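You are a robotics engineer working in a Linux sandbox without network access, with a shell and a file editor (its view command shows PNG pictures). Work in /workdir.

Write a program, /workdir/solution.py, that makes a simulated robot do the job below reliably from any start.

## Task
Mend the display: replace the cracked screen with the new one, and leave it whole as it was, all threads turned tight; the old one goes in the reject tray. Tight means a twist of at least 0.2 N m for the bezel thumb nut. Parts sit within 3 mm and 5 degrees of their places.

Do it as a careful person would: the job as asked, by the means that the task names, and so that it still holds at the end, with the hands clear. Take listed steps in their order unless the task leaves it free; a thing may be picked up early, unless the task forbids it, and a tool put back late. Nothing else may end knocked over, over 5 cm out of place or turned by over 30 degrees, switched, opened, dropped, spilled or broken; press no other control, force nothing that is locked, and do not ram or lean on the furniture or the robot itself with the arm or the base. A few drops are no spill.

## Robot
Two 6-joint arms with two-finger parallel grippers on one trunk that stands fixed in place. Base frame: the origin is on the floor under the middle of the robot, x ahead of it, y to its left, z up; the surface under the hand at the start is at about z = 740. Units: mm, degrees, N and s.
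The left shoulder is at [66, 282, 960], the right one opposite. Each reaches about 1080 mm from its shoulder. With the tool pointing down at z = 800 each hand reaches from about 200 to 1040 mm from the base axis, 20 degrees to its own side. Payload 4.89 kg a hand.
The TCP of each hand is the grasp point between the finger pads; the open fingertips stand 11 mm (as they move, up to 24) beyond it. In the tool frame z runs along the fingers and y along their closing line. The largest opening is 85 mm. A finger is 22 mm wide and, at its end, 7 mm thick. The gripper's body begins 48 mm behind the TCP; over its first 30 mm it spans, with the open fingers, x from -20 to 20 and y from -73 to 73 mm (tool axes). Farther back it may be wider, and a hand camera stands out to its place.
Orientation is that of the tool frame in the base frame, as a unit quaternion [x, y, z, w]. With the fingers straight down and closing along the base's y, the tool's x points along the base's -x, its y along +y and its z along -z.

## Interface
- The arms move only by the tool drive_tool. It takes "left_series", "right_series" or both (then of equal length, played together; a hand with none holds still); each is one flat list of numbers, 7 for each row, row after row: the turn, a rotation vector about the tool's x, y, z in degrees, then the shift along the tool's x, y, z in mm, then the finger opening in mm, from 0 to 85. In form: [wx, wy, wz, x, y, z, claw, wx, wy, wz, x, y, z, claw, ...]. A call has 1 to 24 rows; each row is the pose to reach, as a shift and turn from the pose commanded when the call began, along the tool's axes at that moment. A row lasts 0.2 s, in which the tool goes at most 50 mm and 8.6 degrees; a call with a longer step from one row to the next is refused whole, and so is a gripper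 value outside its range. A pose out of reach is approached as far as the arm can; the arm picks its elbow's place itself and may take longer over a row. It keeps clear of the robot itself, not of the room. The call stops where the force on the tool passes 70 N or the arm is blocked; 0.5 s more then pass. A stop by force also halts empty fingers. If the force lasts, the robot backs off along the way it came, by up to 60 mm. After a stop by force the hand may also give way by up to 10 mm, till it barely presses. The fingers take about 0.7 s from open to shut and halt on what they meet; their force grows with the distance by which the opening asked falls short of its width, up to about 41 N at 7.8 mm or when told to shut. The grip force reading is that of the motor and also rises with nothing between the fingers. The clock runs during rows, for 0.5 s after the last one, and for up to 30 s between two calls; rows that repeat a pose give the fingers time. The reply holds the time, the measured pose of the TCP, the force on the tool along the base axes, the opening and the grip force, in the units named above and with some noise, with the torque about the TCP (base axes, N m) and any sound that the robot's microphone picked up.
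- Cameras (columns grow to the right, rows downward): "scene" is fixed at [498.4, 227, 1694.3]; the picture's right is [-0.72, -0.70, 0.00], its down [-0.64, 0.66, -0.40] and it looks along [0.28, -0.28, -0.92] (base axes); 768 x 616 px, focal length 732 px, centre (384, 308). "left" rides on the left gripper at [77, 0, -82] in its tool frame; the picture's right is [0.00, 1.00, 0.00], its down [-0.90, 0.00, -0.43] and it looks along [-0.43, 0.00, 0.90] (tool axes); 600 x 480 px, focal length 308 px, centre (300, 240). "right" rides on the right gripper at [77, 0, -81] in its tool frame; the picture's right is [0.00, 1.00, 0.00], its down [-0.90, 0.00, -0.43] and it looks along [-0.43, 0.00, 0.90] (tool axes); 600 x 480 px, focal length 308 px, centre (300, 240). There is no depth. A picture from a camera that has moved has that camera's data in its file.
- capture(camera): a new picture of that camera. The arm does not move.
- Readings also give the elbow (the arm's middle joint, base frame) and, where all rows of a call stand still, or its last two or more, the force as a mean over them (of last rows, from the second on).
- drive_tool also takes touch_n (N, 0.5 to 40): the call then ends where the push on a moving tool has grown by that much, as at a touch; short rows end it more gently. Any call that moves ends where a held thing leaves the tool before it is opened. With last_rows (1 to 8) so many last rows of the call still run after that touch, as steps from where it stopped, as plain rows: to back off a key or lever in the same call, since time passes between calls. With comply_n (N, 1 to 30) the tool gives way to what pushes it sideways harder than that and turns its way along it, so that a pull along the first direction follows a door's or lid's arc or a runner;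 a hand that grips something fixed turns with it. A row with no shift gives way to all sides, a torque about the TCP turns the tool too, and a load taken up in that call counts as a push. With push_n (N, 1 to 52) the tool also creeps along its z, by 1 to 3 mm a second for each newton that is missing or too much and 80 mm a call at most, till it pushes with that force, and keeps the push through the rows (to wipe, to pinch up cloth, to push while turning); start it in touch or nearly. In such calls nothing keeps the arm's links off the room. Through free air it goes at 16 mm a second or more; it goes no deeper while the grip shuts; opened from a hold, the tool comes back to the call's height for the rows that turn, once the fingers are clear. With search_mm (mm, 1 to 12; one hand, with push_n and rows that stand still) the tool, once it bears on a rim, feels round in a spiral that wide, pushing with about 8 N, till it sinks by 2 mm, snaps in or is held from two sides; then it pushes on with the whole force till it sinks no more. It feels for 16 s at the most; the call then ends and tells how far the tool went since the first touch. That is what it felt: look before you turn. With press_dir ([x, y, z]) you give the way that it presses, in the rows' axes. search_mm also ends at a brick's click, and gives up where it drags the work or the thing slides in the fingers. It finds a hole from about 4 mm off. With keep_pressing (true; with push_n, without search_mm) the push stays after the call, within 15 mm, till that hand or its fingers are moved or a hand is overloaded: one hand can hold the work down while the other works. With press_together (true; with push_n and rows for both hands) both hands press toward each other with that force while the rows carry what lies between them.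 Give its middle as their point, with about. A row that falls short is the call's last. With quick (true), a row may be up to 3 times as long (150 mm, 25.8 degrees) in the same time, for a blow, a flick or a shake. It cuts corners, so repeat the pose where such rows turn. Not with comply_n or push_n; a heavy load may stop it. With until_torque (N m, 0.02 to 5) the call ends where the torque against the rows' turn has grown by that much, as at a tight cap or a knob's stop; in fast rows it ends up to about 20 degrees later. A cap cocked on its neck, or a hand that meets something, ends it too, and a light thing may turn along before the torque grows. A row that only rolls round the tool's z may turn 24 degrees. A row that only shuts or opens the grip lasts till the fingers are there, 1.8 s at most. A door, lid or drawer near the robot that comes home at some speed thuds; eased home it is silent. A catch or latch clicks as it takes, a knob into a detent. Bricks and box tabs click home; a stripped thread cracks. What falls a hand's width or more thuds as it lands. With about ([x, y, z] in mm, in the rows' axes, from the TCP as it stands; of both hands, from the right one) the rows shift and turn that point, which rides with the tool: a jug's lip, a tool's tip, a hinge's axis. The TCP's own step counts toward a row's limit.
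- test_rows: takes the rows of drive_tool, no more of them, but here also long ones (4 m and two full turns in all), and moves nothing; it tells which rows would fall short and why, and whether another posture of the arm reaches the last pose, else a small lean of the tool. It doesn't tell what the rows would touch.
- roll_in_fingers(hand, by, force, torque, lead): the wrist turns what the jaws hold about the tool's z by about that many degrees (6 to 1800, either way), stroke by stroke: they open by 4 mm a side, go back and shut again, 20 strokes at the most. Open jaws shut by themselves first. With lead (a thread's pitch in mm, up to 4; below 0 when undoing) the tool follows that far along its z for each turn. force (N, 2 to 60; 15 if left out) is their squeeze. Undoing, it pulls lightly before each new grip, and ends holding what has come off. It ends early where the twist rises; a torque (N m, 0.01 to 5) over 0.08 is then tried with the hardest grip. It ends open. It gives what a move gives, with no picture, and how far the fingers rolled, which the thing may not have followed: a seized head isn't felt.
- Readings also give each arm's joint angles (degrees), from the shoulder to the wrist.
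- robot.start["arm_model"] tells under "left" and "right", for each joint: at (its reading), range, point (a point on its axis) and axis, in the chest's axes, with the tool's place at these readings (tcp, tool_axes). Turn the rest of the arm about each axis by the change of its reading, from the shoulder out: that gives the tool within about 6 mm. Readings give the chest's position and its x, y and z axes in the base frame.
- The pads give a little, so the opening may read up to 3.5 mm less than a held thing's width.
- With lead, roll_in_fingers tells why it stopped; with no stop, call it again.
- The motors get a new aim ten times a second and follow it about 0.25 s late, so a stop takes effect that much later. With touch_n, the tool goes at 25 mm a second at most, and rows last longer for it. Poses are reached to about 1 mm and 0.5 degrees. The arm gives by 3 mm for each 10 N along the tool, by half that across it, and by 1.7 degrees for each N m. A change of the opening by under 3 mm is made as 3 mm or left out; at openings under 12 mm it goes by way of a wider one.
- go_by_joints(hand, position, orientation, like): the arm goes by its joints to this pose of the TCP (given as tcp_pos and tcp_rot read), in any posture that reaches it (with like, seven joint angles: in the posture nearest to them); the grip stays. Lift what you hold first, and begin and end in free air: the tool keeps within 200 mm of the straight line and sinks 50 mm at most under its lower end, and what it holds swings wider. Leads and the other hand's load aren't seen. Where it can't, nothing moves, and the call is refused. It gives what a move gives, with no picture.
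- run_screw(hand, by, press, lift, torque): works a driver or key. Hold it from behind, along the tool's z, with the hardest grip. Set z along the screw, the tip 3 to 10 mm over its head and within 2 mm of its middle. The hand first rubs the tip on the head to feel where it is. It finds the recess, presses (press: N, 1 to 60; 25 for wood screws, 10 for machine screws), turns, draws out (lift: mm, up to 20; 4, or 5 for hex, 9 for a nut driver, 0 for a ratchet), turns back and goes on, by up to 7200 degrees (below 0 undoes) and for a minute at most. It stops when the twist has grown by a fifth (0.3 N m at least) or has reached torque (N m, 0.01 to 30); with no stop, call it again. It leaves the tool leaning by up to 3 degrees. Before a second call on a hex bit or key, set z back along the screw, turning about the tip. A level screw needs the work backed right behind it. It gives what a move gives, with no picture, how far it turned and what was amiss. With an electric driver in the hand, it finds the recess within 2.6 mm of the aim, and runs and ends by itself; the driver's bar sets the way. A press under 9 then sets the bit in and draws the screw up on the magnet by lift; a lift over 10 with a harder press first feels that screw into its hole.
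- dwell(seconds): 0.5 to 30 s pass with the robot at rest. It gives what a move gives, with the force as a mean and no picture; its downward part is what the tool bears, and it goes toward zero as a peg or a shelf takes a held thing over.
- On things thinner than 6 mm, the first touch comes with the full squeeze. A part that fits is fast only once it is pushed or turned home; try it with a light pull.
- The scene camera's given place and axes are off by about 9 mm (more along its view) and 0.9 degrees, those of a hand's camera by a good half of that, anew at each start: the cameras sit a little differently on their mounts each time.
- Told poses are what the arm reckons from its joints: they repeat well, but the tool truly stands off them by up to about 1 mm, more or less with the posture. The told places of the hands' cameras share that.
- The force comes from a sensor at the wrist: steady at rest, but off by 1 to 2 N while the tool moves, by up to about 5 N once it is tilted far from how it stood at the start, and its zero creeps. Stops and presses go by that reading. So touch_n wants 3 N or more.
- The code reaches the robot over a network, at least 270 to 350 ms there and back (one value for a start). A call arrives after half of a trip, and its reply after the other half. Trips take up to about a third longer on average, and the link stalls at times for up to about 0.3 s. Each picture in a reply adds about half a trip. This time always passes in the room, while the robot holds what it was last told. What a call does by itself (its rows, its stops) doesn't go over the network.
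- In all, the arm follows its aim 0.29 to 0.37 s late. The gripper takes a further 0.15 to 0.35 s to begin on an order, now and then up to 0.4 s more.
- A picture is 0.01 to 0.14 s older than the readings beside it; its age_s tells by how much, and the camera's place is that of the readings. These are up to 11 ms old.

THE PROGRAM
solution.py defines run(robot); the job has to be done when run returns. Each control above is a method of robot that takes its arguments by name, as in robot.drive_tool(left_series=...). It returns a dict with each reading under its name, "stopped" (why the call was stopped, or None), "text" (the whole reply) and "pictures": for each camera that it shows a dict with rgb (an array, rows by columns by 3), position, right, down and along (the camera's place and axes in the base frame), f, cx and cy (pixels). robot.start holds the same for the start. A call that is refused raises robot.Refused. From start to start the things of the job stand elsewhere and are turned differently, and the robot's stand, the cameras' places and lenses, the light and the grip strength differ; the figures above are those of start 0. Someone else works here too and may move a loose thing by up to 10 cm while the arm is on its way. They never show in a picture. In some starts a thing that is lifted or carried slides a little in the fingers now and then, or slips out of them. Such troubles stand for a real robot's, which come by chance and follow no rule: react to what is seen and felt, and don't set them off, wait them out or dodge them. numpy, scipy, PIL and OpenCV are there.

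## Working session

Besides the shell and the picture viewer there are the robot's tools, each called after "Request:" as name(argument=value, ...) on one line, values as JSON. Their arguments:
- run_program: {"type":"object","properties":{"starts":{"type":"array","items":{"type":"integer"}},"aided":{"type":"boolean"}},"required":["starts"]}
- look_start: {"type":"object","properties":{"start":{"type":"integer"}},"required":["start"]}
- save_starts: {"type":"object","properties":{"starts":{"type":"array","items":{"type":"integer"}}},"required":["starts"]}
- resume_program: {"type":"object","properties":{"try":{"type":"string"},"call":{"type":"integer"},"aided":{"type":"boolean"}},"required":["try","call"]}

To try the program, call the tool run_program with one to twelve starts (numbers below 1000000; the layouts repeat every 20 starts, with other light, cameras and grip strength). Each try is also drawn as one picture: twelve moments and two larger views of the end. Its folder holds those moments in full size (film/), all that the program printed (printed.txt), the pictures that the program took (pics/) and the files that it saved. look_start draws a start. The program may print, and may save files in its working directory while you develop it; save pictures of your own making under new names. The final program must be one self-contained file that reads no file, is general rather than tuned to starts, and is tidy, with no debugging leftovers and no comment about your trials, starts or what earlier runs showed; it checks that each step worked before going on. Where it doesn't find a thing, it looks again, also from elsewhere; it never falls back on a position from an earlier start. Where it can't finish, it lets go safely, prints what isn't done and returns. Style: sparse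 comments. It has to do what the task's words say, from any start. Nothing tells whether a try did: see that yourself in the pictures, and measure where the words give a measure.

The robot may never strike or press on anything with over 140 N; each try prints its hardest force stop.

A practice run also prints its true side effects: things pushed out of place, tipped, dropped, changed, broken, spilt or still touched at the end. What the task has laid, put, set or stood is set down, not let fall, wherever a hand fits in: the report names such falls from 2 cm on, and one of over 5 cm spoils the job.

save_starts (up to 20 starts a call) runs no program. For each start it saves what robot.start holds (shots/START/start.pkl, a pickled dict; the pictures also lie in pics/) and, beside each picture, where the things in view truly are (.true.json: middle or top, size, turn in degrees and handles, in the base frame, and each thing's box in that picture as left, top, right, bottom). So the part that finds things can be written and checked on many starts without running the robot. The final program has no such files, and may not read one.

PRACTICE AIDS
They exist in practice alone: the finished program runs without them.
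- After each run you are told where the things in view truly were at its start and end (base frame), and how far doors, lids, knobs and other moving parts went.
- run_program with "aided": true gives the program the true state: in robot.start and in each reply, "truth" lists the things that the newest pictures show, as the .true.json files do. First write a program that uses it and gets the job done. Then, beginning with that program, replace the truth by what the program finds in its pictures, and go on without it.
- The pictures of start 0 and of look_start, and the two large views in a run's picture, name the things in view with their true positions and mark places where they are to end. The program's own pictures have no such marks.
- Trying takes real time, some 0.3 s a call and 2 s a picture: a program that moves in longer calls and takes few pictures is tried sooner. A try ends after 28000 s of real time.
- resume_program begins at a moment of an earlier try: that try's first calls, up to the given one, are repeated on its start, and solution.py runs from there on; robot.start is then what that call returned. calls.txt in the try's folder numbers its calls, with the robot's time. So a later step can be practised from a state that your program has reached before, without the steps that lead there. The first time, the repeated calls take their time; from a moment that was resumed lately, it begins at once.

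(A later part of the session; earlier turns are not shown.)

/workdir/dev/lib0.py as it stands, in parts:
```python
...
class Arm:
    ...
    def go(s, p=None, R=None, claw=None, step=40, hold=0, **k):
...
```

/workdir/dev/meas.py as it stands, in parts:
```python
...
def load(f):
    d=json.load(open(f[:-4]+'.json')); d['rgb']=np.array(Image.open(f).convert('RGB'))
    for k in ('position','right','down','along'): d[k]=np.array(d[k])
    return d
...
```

```bash
cd /workdir; cat > dev/vision.py <<'E'
"""Replace the cracked screen of the shelf display. Units: mm, degrees, N."""
import cv2
import numpy as np
from scipy.optimize import least_squares
from scipy.spatial.transform import Rotation as Rot

# Heights above the work board.
PCB_TOP, SCREEN_TOP, WINDOW_TOP, BEZEL_TOP, STUD_TOP, NUT_TOP = 18, 27, 32, 36, 48, 56
CRADLE_TOP, RAIL_TOP, TRAY_FLOOR, TRAY_RIM = 32, 9, 4, 26
BOARD_Z = 750.0
STUD = 84.0
PITCH = 1.0

UP = np.array([0.0, 0.0, 1.0])
FLIP = Rot.from_euler("x", 180, degrees=True)


class Failed(Exception):
    """The job cannot go on."""


class Retry(Exception):
    """The step has to begin again by looking for its part."""


# ---------------------------------------------------------------- geometry

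class Pose:
    def __init__(self, p, R):
        self.p, self.R = np.array(p, float), R

    def __mul__(self, other):
        return Pose(self.at(other.p), self.R * other.R)

    def inv(self):
        return Pose(-self.R.inv().apply(self.p), self.R.inv())

    def at(self, points):
        return np.asarray(points, float) @ self.R.as_matrix().T + self.p

    def nudged(self, step):
        return self * Pose(step[:3], Rot.from_rotvec(step[3:], degrees=True))

    def shifted(self, x=0.0, y=0.0, z=0.0):
        return Pose(self.at([x, y, z]), self.R)

    def raised(self, height):
        return Pose(self.p + UP * height, self.R)

    def at_height(self, z):
        return self.raised(z - self.p[2])

    def facing(self, heading):
        """The same pose of a symmetric part, its x axis nearest to the heading."""
        return self if abs(wrap(self.yaw - heading)) <= 90 else self.nudged([0, 0, 0, 0, 0, 180])

    @property
    def yaw(self):
        x = self.R.apply([1, 0, 0])
        return np.degrees(np.arctan2(x[1], x[0])) % 360

    @property
    def tilt(self):
        return np.degrees(np.arccos(min(1.0, abs(self.R.apply(UP)[2]))))


def wrap(angle):
    return (angle + 180) % 360 - 180


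def flat(p, yaw):
    return Pose(p, Rot.from_euler("z", yaw, degrees=True))


def hanging(p, heading):
    """A tool pose with the fingers down and the camera toward the heading."""
    return Pose(p, flat(p, heading).R * FLIP)


def apart(a, b):
    return np.linalg.norm((a.p - b.p)[:2])


def box(xs, ys, zs):
    return np.array([(x, y, z) for x in xs for y in ys for z in zs], float)


def tip(opening):
    """How far the fingertips stand beyond the TCP."""
    return np.sqrt(57.15 ** 2 - (opening / 2 - 5.7) ** 2) - 33.15


# ---------------------------------------------------------------- part models

BOARD_RGB = np.array([62.0, 95.0, 72.0])
LIGHT = np.array([1.0, 1.0, 1.0]) / 3
GREEN = np.array([-0.5, 1.0, -0.5])
BLUE = np.array([-0.5, -0.5, 1.0])
RED = np.array([1.0, 0.0, 0.0])
BLACK = -GREEN - [0.0, 0.5, 0.0]
ANY = np.zeros(3)


def line(a, b, out, tint, drop=0.0, step=2.5):
    """Edge points: place, outward normal, the colour that falls off outward, depth of the side face."""
    n = max(2, int(np.linalg.norm(np.subtract(b, a)) / step) + 1)
    return np.column_stack([np.linspace(a, b, n), np.tile([*out, *tint, drop], (n, 1))])


def frame(length, width, z, tint, drop=0.0, hole=False, corner=2.5, at=(0, 0)):
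    l, w, s = length / 2, width / 2, -1 if hole else 1
    sides = [line((corner - l, k * w, z), (l - corner, k * w, z), (0, k * s, 0), tint, drop) for k in (-1, 1)]
    ends = [line((k * l, corner - w, z), (k * l, w - corner, z), (k * s, 0, 0), tint, drop, 1.2) for k in (-1, 1)]
    return np.vstack(sides + ends) + np.r_[at, np.zeros(8)]


def circle(x, z, radius, tint, n=40):
    a = np.arange(n) * 2 * np.pi / n
    out = np.column_stack([np.cos(a), np.sin(a), np.zeros(n)])
    return np.column_stack([out * radius + [x, 0, z], out, np.tile([*tint, 0.0], (n, 1))])


class Kind:
    """A part, with its origin in the middle of its top face and x along its length.

    zones are bands (from, to, feature, weight) round its outline, for the coarse search.
    """

    def __init__(self, name, size, edges, zones=(), round_=False, pair=0.0):
        self.name, self.edges, self.zones, self.round, self.pair = name, np.vstack(edges), zones, round_, pair
        self.length, self.width, self.height = size

    def distance(self, u, v):
        if self.round:
            return np.hypot(u, v) - self.width / 2
        return np.maximum(np.abs(u) - self.length / 2, np.abs(np.abs(v) - self.pair) - self.width / 2)

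    def corners(self, margin=0.0):
        l, w = self.length / 2 + margin, self.width / 2 + margin
        return box((-l, l), (-w, w), (0, -self.height))


def nut_edges(x, z):
    return [circle(x, z, 12.5, ANY), circle(x, z, 3.6, -LIGHT, 20)]


BEZEL_EDGES = [frame(204.6, 55.6, 0, BLACK, 15.3), frame(117, 34, 0, -LIGHT, 3, hole=True)]
BEZEL_ZONES = [(-9, -1, "green", -0.4), (-9, -1, "light", -0.2), (4, 14, "green", 0.4)]
RIM_EDGES = [frame(197.9, 49, 1.5, -RED, corner=4)] + [
    line((k * 66, -20, 14.3), (k * 66, 20, 14.3), (k, 0, 0), BLACK, 12.8, 1.2) for k in (-1, 1)]
PAD_EDGES = [frame(18.2, 2.2, 1.5, RED, corner=0.8, at=(x, y)) for x in (-21, 21) for y in (-8, -2, 2, 8)]
WALL_EDGES = [line((k * 63.15, -18, 14.3), (k * 63.15, 18, 14.3), (-k, 0, 0), BLACK, 12.8, 1.2) for k in (-1, 1)]

DISPLAY = Kind("display", (204, 55, 17), BEZEL_EDGES + nut_edges(STUD, 20) + nut_edges(-STUD, 20), BEZEL_ZONES)
BEZEL = Kind("bezel", (204, 55, 17), BEZEL_EDGES, BEZEL_ZONES)
HOUSING = Kind("housing", (204, 55, 18), RIM_EDGES)
EMPTY_HOUSING = Kind("empty housing", (204, 55, 18), RIM_EDGES + PAD_EDGES + WALL_EDGES)
WINDOW = Kind("window", (125, 42, 5),
              [frame(125, 42.2, 1.3, BLUE, 3.3), frame(119, 35.9, 1.3, BLUE, 0.6, hole=True)],
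              [(-4, 1, "blue", 0.6), (-16, -7, "blue", -0.2), (5, 12, "blue", -0.2)])
SCREEN = Kind("screen", (125, 42, 9), [frame(125.2, 42, 0, LIGHT), frame(119.7, 36.2, 0, LIGHT, hole=True)],
              [(-3.5, 0.5, "light", 0.5), (-14, -5, "light", -0.4), (-21, -5, "green", -0.2)])
NUT = Kind("nut", (26, 26, 20), nut_edges(0, 0),
           [(-8, -1, "green", -0.4), (3, 9, "green", 0.4), (-8, -2, "light", 0.2), (-13, -10, "light", -0.2)],
           round_=True)
STUD_END = Kind("stud", (6, 6, 30), [circle(0, 0, 2.1, LIGHT, 24)],
                [(-3, -0.8, "light", 0.6), (0.5, 4, "light", -0.6)], round_=True)
TRAY = Kind("tray", (180, 95, 26), [frame(180, 95, 0, -BLUE, corner=12)],
            [(-14, -2, "yellow", 0.5), (-48, -14, "yellow", 0.2), (5, 16, "yellow", -0.3)])
RAILS = Kind("rails", (190, 6, 9), [frame(190, 6, 0, BLACK, 9, corner=1, at=(0, y)) for y in (-40, 40)],
             [(-3, 1, "green", -0.5), (7, 16, "green", 0.5)], pair=40.0)


# ---------------------------------------------------------------- vision

class View:
    """A picture, white-balanced on the green board, with its camera's corrected pose."""

    def __init__(self, picture, fix=np.zeros(6)):
        axes = np.column_stack([picture[k] for k in ("right", "down", "along")])
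        self.told = Pose(picture["position"], Rot.from_matrix(axes))
        self.camera = self.told.nudged(fix)
        self.f = picture["f"]
        self.centre = np.array([picture["cx"], picture["cy"]]) - 0.5
        rgb = np.asarray(picture["rgb"], np.float32)
        r, g, b = cv2.blur(rgb, (5, 5)).transpose(2, 0, 1)
        board = (g > 1.18 * r) & (g > 1.06 * b) & (g > 35)
        if board.mean() > 0.01:
            rgb = rgb * (BOARD_RGB / np.median(rgb[board], axis=0)).astype(np.float32)
        self.rgb = rgb
        self.clear = np.ones(rgb.shape[:2], np.float32)

    def project(self, points, camera=None):
        camera = camera or self.camera
        q = (points - camera.p) @ camera.R.as_matrix()
        return q[..., :2] / np.maximum(q[..., 2:], 1.0) * self.f + self.centre

    def hide(self, corners):
        hull = cv2.convexHull(self.project(corners).clip(-3000, 3000).round().astype(np.int32))
        cv2.fillConvexPoly(self.clear, hull, 0.0)

    def hide_gripper(self, tool, opening):
        w, t = opening / 2, tip(opening)
        for k in (-1, 1):
            finger = np.vstack([box((-12, 12), (k * w, k * (w + 9)), (t + 1, t - 40)),
                                box((-14, 14), (k * w, k * (w + 22)), (t - 30, t - 60))])
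            links = np.vstack([box((-20, 20), (k * (w + 2), k * (w + 30)), (t - 42, t - 60)),
                               box((-20, 20), (k * 20, k * 76), (-55,))])
            self.hide(tool.at(finger))
            self.hide(tool.at(links))
        self.hide(tool.at(box((-20, 20), (-45, 45), (-46, -60))))

    def sees(self, pixels):
        return sample(self.clear, pixels[None])[0] > 0.99

    def from_above(self, pose, half, step):
        """Colour features on a grid in the pose's plane, zero where it is not seen."""
        u, v = (np.arange(-(h // step), h // step + 1) * step for h in half)
        pixels = self.project(pose.at(np.stack(np.meshgrid(u, v, [0.0], indexing="ij"), -1)[:, :, 0]))
        rgb = sample(cv2.GaussianBlur(self.rgb, (0, 0), 0.7), pixels)
        seen = sample(self.clear, pixels) > 0.99
        light = rgb.mean(2) + 10
        green, blue = rgb @ GREEN / light, rgb @ BLUE / light
        features = {"light": np.clip(np.log(light / 86) / 0.5, -1, 1),
                    "green": np.tanh((green - 0.13) / 0.07) * (blue > -0.5) - (blue <= -0.5),
                    "blue": np.tanh((blue - 0.3) / 0.12),
                    "yellow": np.tanh((-blue - 0.5) / 0.15),
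                    "grey": light, "seen": 1.0}
        return {name: (image * seen).astype(np.float32) for name, image in features.items()}


def sample(image, pixels):
    return cv2.remap(image, pixels.astype(np.float32), None, cv2.INTER_LINEAR)


def candidates(view, kind, near, radius, turn, count=4):
    """The best coarse matches (score, pose) within a radius and a turn of a level pose."""
    step = min(2.0, kind.width / 12) if kind.round else 2.0
    size = int((np.hypot(kind.length, kind.width + 2 * kind.pair) / 2 + 16) / step)
    span = int(radius / step)
    half = (span + size + 0.5) * step
    features = view.from_above(flat(near.p, 0), (half, half), step)
    x, y = np.mgrid[-size:size + 1, -size:size + 1] * step
    yaws = near.yaw + (np.zeros(1) if kind.round else np.arange(-(turn // 3), turn // 3 + 1) * 3)
    scores = []
    for yaw in np.radians(yaws):
        d = kind.distance(x * np.cos(yaw) + y * np.sin(yaw), y * np.cos(yaw) - x * np.sin(yaw))
        kernels = {}
        for low, high, feature, weight in kind.zones:
            zone = (d >= low) & (d <= high)
            kernels[feature] = kernels.get(feature, 0) + zone * weight / zone.sum()
        scores.append(sum(cv2.matchTemplate(features[f], k.astype(np.float32), cv2.TM_CCORR)
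                          for f, k in kernels.items()))
    best, which = np.max(scores, 0), np.argmax(scores, 0)
    found = []
    for _ in range(count):
        i, j = np.unravel_index(best.argmax(), best.shape)
        found.append((best[i, j], flat(near.p + [(i - span) * step, (j - span) * step, 0], yaws[which[i, j]])))
        cv2.circle(best, (int(j), int(i)), int(12 / step), -9.0, -1)
    return found


def find_edges(view, camera, pose, edges, reach):
    """For each model point, the best matching edge within reach pixels across it."""
    points, out, tint = edges[:, :3].copy(), edges[:, 3:6], edges[:, 6:9]
    points[:, 2] -= edges[:, 9] * (((pose.inv().at(camera.p) - points) * out).sum(1) > 0)
    pixels = view.project(pose.at(points), camera)
    along = view.project(pose.at(points + np.cross(UP, out)), camera) - pixels
    along /= np.linalg.norm(along, axis=1, keepdims=True) + 1e-9
    normal = along[:, ::-1] * [1, -1]
    normal *= np.sign(((view.project(pose.at(points + out), camera) - pixels) * normal).sum(1))[:, None]
    s = np.arange(-reach - 1, reach + 1.01, 0.5)
    track = pixels[:, None] + s[:, None] * normal[:, None]
    colours = sum(sample(view.rgb, track + k * along[:, None]) for k in (-1.2, 0, 1.2)) / 3
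    fall = colours[:, :-2] - colours[:, 2:]
    slope = np.where(tint.any(1)[:, None], (fall * tint[:, None]).sum(2), np.linalg.norm(fall, axis=2) * 0.6)
    s, inner = s[2:-2], slope[:, 1:-1]
    is_peak = (inner >= slope[:, :-2]) & (inner >= slope[:, 2:]) & (inner > 3)
    peaks = inner * is_peak * (sample(view.clear, track[:, 2:-2]) > 0.99)
    best = (np.sqrt(peaks) * (1 - 0.5 * (s / reach) ** 2)).argmax(1)
    rows = np.arange(len(points))
    a, b, c = (slope[rows, best + k] for k in range(3))
    offset = s[best] + 0.25 * (a - c) / np.minimum(a - 2 * b + c, -1e-6)
    seen = view.sees(pixels - 2 * normal) & view.sees(pixels + 2 * normal)
    return points, normal, pixels + offset[:, None] * normal, seen, seen & (peaks[rows, best] > 0)


class Fit(Pose):
    """A fitted pose, with the share of its edges that were found and the camera correction, if asked."""
    support = 0.0
    fix = None


def fit(views, kind, guess, slack, reaches=(8, 5, 3, 2), calibrate=False):
    """Pull the part's edges onto the pictures; slack says how far each of its six freedoms may go."""
    slack = np.array([*slack, 8, 8, 8, 1.5, 1.5, 1.5] if calibrate else slack, float)

    def cameras(x):
        return [v.told.nudged(x[6:]) if calibrate else v.camera for v in views]

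    def misses(x):
        pose = guess.nudged(x[:6])
        return np.concatenate([((v.project(pose.at(points), c) - pixels) * normal).sum(1)
                               for v, c, (points, normal, pixels, _, _) in zip(views, cameras(x), found)])

    def cost(x):
        r = misses(x)[hit] / soft
        return np.r_[np.sign(r) * np.sqrt(np.log1p(r * r)) * soft, x / slack]

    x = np.zeros(len(slack))
    for reach in reaches:
        found = [find_edges(v, c, guess.nudged(x[:6]), kind.edges, reach) for v, c in zip(views, cameras(x))]
        seen, hit = (np.concatenate([f[k] for f in found]) for k in (3, 4))
        soft = reach / 4
        x = least_squares(cost, x, x_scale=np.minimum(slack, 1), max_nfev=20).x
    good = hit & (np.abs(misses(x)) < 1.2)
    ends = np.tile(np.abs(kind.edges[:, 3]) > 0.7, len(views))
    pose = guess.nudged(x[:6])
    result = Fit(pose.p, pose.R)
    result.support = min(good[k].sum() / max(seen[k].sum(), 0.3 * k.sum()) for k in (ends, ~ends))
    result.fix = x[6:]
    result.dbg = (found, None, good, hit)  # DEBUG
    return result


def crack_share(view, screen):
    """The share of a screen's face that thin bright lines cover."""
    face = view.from_above(screen, (52, 14), 0.5)
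    seen = cv2.erode(face["seen"], np.ones((9, 9))) > 0
    ridges = cv2.morphologyEx(face["grey"], cv2.MORPH_TOPHAT, np.ones((7, 7)))
    return ((ridges > 25) & seen).sum() / max(seen.sum(), 1)
E
cat > dev/util.py <<'E'
import json, numpy as np, cv2
from PIL import Image
def load(f):
    d=json.load(open(f[:-4]+'.json')); d['rgb']=np.array(Image.open(f).convert('RGB'))
    for k in ('position','right','down','along'): d[k]=np.array(d[k])
    return d
def draw(view,pose,k=0,sc=2,crop=True,text=None):
    found,res,good,hit=pose.dbg
    o=sum(len(f[0]) for f in found[:k]); p,n,px,seen,h=found[k]
    im=(255*(np.clip(view.rgb,0,255)/255)**0.7); im=im+(1-view.clear[...,None])*[40,0,40]; im=cv2.resize(im.clip(0,255).astype('uint8'),None,fx=sc,fy=sc,interpolation=cv2.INTER_CUBIC)
    uv=view.project(pose.at(p))
    for i,u in enumerate(uv):
        if seen[i]: cv2.circle(im,tuple(((u+.5)*sc-.5).round().astype(int).tolist()),1 if sc>1 else 0,(255,255,0) if good[o+i] else (255,0,0),-1)
    if crop and seen.any():
        a=((uv[seen].min(0)-15)*sc).clip(0).astype(int); b=((uv[seen].max(0)+15)*sc).astype(int)
        im=np.ascontiguousarray(im[a[1]:b[1],a[0]:b[0]])
    if text: cv2.putText(im,text,(2,12),0,0.42,(255,255,255))
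    return im
def sheet(ims,out,W=1800):
    x=y=h=0; pos=[]
    for i in ims:
        if x+i.shape[1]>W: x=0; y+=h; h=0
        pos.append((x,y)); x+=i.shape[1]+4; h=max(h,i.shape[0]+4)
    S=np.zeros((y+h,max(p[0]+i.shape[1] for p,i in zip(pos,ims)),3),'uint8')
    for (x,y),i in zip(pos,ims): S[y:y+i.shape[0],x:x+i.shape[1]]=i
    Image.fromarray(S).save(out)
def sp(p): return f'[{p.p[0]:.1f} {p.p[1]:.1f} {p.p[2]:.1f}] yaw {p.yaw:.2f} tilt {p.tilt:.2f} sup {getattr(p,"support",0):.2f}'
E
cat > dev/t7.py <<'E'
import sys,time,pickle; sys.path.insert(0,'dev')
from vision import *; from util import *
np.set_printoptions(suppress=True,precision=2)
d=pickle.load(open('shots/0/start.pkl','rb'))
mount=Pose(d['left_tcp_pos'],Rot.from_quat(d['left_tcp_rot'])).inv()*View(d['pictures']['left']).told
print(mount.p,mount.R.as_rotvec(degrees=True))
m=np.load('dev/m0.npy')
P='runs/006_start0/pics/%03d_left.png'
ims=[]
for k,op,kind,near,rad in [(155,70,BEZEL,flat((800,300,776),70),120),(150,55,BEZEL,flat((843,335,842),90),20),(172,56,WINDOW,flat((763,300,764),100),120),(166,42,WINDOW,flat((763,75,832),90),20),(192,85,SCREEN,flat((733,-155,768),60),120),(178,42,SCREEN,flat((763,75,833),90),20),(200,85,NUT,flat((700,150,770),0),120),(203,85,RAILS,flat((800,335,759),0),60),(190,52,TRAY,flat((800,-200,776),90),120),(122,26,NUT,flat((763,-9,848),0),10),(194,85,STUD_END,flat((763,159,798),0),4),(150,55,RAILS,flat((800,335,759),0),60)]:
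    v=View(load(P%k),m); v.hide_gripper(v.told*mount.inv(),op)
    t=time.time(); c=candidates(v,kind,near,rad,45); t=time.time()-t
    sl=(6,6,6,3,3,4) if not kind.round else (6,6,.3,.3,.3,.01)
    f=[fit([v],kind,p,sl) for s,p in c]
    print(k,kind.name,round(t,2),[round(float(s),2) for s,p in c],[round(float(q.support),2) for q in f],sp(c[0][1]),'->',sp(f[0]), crack_share(v,f[0]) if kind is SCREEN else '')
    ims.append(draw(v,f[0],sc=1,crop=False))
sheet(ims,'pics/a.png',W=2420)
for s in range(20):
    d=pickle.load(open(f'shots/{s}/start.pkl','rb')); T=[t for t in json.load(open(f'shots/{s}/pics/000_left.true.json'))['things']+json.load(open(f'shots/{s}/pics/000_right.true.json'))['things']+json.load(open(f'shots/{s}/pics/000_scene.true.json'))['things'] if t['name']=='display bezel'][0]
    o=''
    for c in ('scene','left','right'):
        v=View(d['pictures'][c])
        if c!='scene': v.hide_gripper(Pose(d[c+'_tcp_pos'],Rot.from_quat(d[c+'_tcp_rot'])),85)
        cs=candidates(v,DISPLAY,flat((750,0,786),90),300,45,2)
        o+=f' | {c} {cs[0][0]:.2f} {cs[1][0]:.2f} {(cs[0][1].p-T["centre"])[:2]} {cs[0][1].yaw:.0f}'
    print(s,o)
E
python3 dev/t7.py
```

```text
[ 76.34   0.25 -80.95] [-19.84 -19.99  88.38]
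155 bezel 1.15 [0.72, 0.57, 0.54, 0.52] [0.6, 0.04, 0.32, 0.15] [844.0 334.0 776.0] yaw 91.00 tilt 0.00 sup 0.00 -> [843.4 334.3 776.1] yaw 89.89 tilt 0.28 sup 0.60 
150 bezel 0.62 [0.44, 0.4, 0.38, 0.19] [0.61, 0.0, 0.01, 0.06] [843.0 331.0 842.0] yaw 90.00 tilt 0.00 sup 0.00 -> [843.7 330.1 843.1] yaw 89.82 tilt 0.15 sup 0.61 
172 window 0.1 [0.71, 0.41, 0.38, 0.34] [1.0, 0.0, 0.0, 0.0] [743.0 336.0 764.0] yaw 91.00 tilt 0.00 sup 0.00 -> [743.7 335.8 763.7] yaw 89.99 tilt 0.14 sup 1.00 
166 window 0.22 [0.57, 0.3, 0.26, 0.05] [0.99, 0.02, 0.01, 0.08] [763.0 75.0 832.0] yaw 90.00 tilt 0.00 sup 0.00 -> [763.4 75.2 832.1] yaw 89.98 tilt 0.31 sup 0.99 
192 screen 0.11 [0.79, 0.6, 0.58, 0.48] [1.0, 0.03, 0.07, 0.03] [703.0 -187.0 768.0] yaw 90.00 tilt 0.00 sup 0.00 -> [703.2 -186.3 767.8] yaw 89.76 tilt 0.33 sup 1.00 0.0
178 screen 0.41 [0.54, 0.37, 0.34, 0.22] [0.96, 0.09, 0.09, 0.1] [763.0 75.0 833.0] yaw 90.00 tilt 0.00 sup 0.00 -> [763.4 74.9 833.9] yaw 89.18 tilt 0.41 sup 0.96 0.08679593721144968
200 nut 0.02 [0.91, 0.72, 0.47, 0.43] [0.72, 1.0, 0.25, 0.25] [684.0 206.0 770.0] yaw 0.00 tilt 0.00 sup 0.00 -> [683.7 206.0 769.9] yaw 360.00 tilt 0.08 sup 0.72 
203 rails 0.43 [0.51, 0.46, 0.45, 0.4] [0.41, 0.12, 0.42, 0.0] [812.0 323.0 759.0] yaw 0.00 tilt 0.00 sup 0.00 -> [809.1 322.6 760.7] yaw 0.27 tilt 6.36 sup 0.41 
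190 tray 0.1 [0.21, 0.2, 0.2, 0.19] [0.51, 0.4, 0.15, 0.4] [846.0 -182.0 776.0] yaw 90.00 tilt 0.00 sup 0.00 -> [843.2 -178.5 776.9] yaw 89.70 tilt 0.25 sup 0.51 
122 nut 0.01 [0.17, 0.13, -0.04, -0.1] [0.0, 0.0, 0.07, 0.0] [753.0 -3.0 848.0] yaw 0.00 tilt 0.00 sup 0.00 -> [750.1 -2.7 848.0] yaw 360.00 tilt 0.00 sup 0.00 
194 stud 0.02 [0.71, -9.0, -9.0, -9.0] [0.93, 0.2, 0.2, 0.2] [764.5 159.5 798.0] yaw 0.00 tilt 0.00 sup 0.00 -> [764.3 159.4 798.0] yaw 0.00 tilt 0.00 sup 0.93 
150 rails 0.44 [0.41, 0.38, 0.38, 0.35] [0.67, 0.17, 0.33, 0.06] [814.0 325.0 759.0] yaw 0.00 tilt 0.00 sup 0.00 -> [813.0 328.1 770.6] yaw 359.89 tilt 6.29 sup 0.67 
0  | scene 0.69 0.58 [-23.   3.] 90 | left 0.66 0.66 [-11.  15.] 90 | right 0.51 0.50 [ -5. -31.] 87
1  | scene 0.71 0.68 [-19.  -5.] 90 | left 0.29 0.27 [-17.  -1.] 81 | right 0.39 0.38 [  1. -27.] 84
2  | scene 0.67 0.56 [-19.   9.] 90 | left 0.62 0.57 [-11.  19.] 93 | right 0.66 0.63 [-1.  1.] 90
3  | scene 0.74 0.62 [11. 21.] 90 | left 0.73 0.70 [-7.  7.] 90 | right 0.50 0.49 [-5.  9.] 87
4  | scene 0.70 0.57 [5. 5.] 90 | left 0.44 0.40 [-17.   9.] 87 | right 0.39 0.38 [-5. -3.] 87
5  | scene 0.57 0.56 [-7. 29.] 93 | left 0.26 0.25 [-9.  7.] 75 | right 0.60 0.56 [ -7. -25.] 87
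6  | scene 0.71 0.69 [ 23. -31.] 93 | left 0.38 0.34 [-15.   3.] 78 | right 0.41 0.40 [ 1. 27.] 84
7  | scene 0.69 0.69 [-7. 27.] 90 | left 0.25 0.25 [-9.  5.] 81 | right 0.33 0.31 [ -73. -219.] 87
8  | scene 0.57 0.54 [ 7. 21.] 90 | left 0.73 0.68 [1. 1.] 90 | right 0.48 0.46 [ -3. -17.] 87
9  | scene 0.30 0.30 [-113. -247.] 87 | left 0.47 0.41 [-11.  15.] 96 | right 0.29 0.28 [ -79. -309.] 90
10  | scene 0.71 0.67 [13. 23.] 90 | left 0.58 0.47 [-5.  9.] 87 | right 0.32 0.30 [  47. -281.] 90
11  | scene 0.44 0.39 [-5.  9.] 87 | left 0.50 0.49 [-5. 29.] 93 | right 0.38 0.36 [ -7. -29.] 87
12  | scene 0.60 0.56 [-21.  -3.] 90 | left 0.72 0.63 [-1.  9.] 90 | right 0.51 0.48 [ -5. -29.] 87
13  | scene 0.65 0.54 [-7.  7.] 87 | left 0.62 0.58 [-13.  23.] 93 | right 0.31 0.30 [  47. -273.] 93
14  | scene 0.68 0.65 [-1. -7.] 87 | left 0.42 0.33 [-17.   7.] 81 | right 0.30 0.28 [  77. -247.] 90
15  | scene 0.70 0.62 [-1. -3.] 90 | left 0.74 0.68 [-9.  1.] 90 | right 0.47 0.46 [-7.  1.] 87
16  | scene 0.71 0.69 [-21.  15.] 90 | left 0.36 0.31 [-13.   5.] 78 | right 0.35 0.33 [ -1. -27.] 84
17  | scene 0.67 0.64 [-9.  3.] 90 | left 0.73 0.65 [-3.  7.] 90 | right 0.36 0.35 [  93. -277.] 90
18  | scene 0.71 0.69 [15. -7.] 90 | left 0.36 0.31 [-19.   7.] 81 | right 0.62 0.60 [-3.  7.] 87
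19  | scene 0.68 0.56 [-15.   5.] 90 | left 0.69 0.64 [3. 9.] 90 | right 0.57 0.56 [ -5. -17.] 87
```

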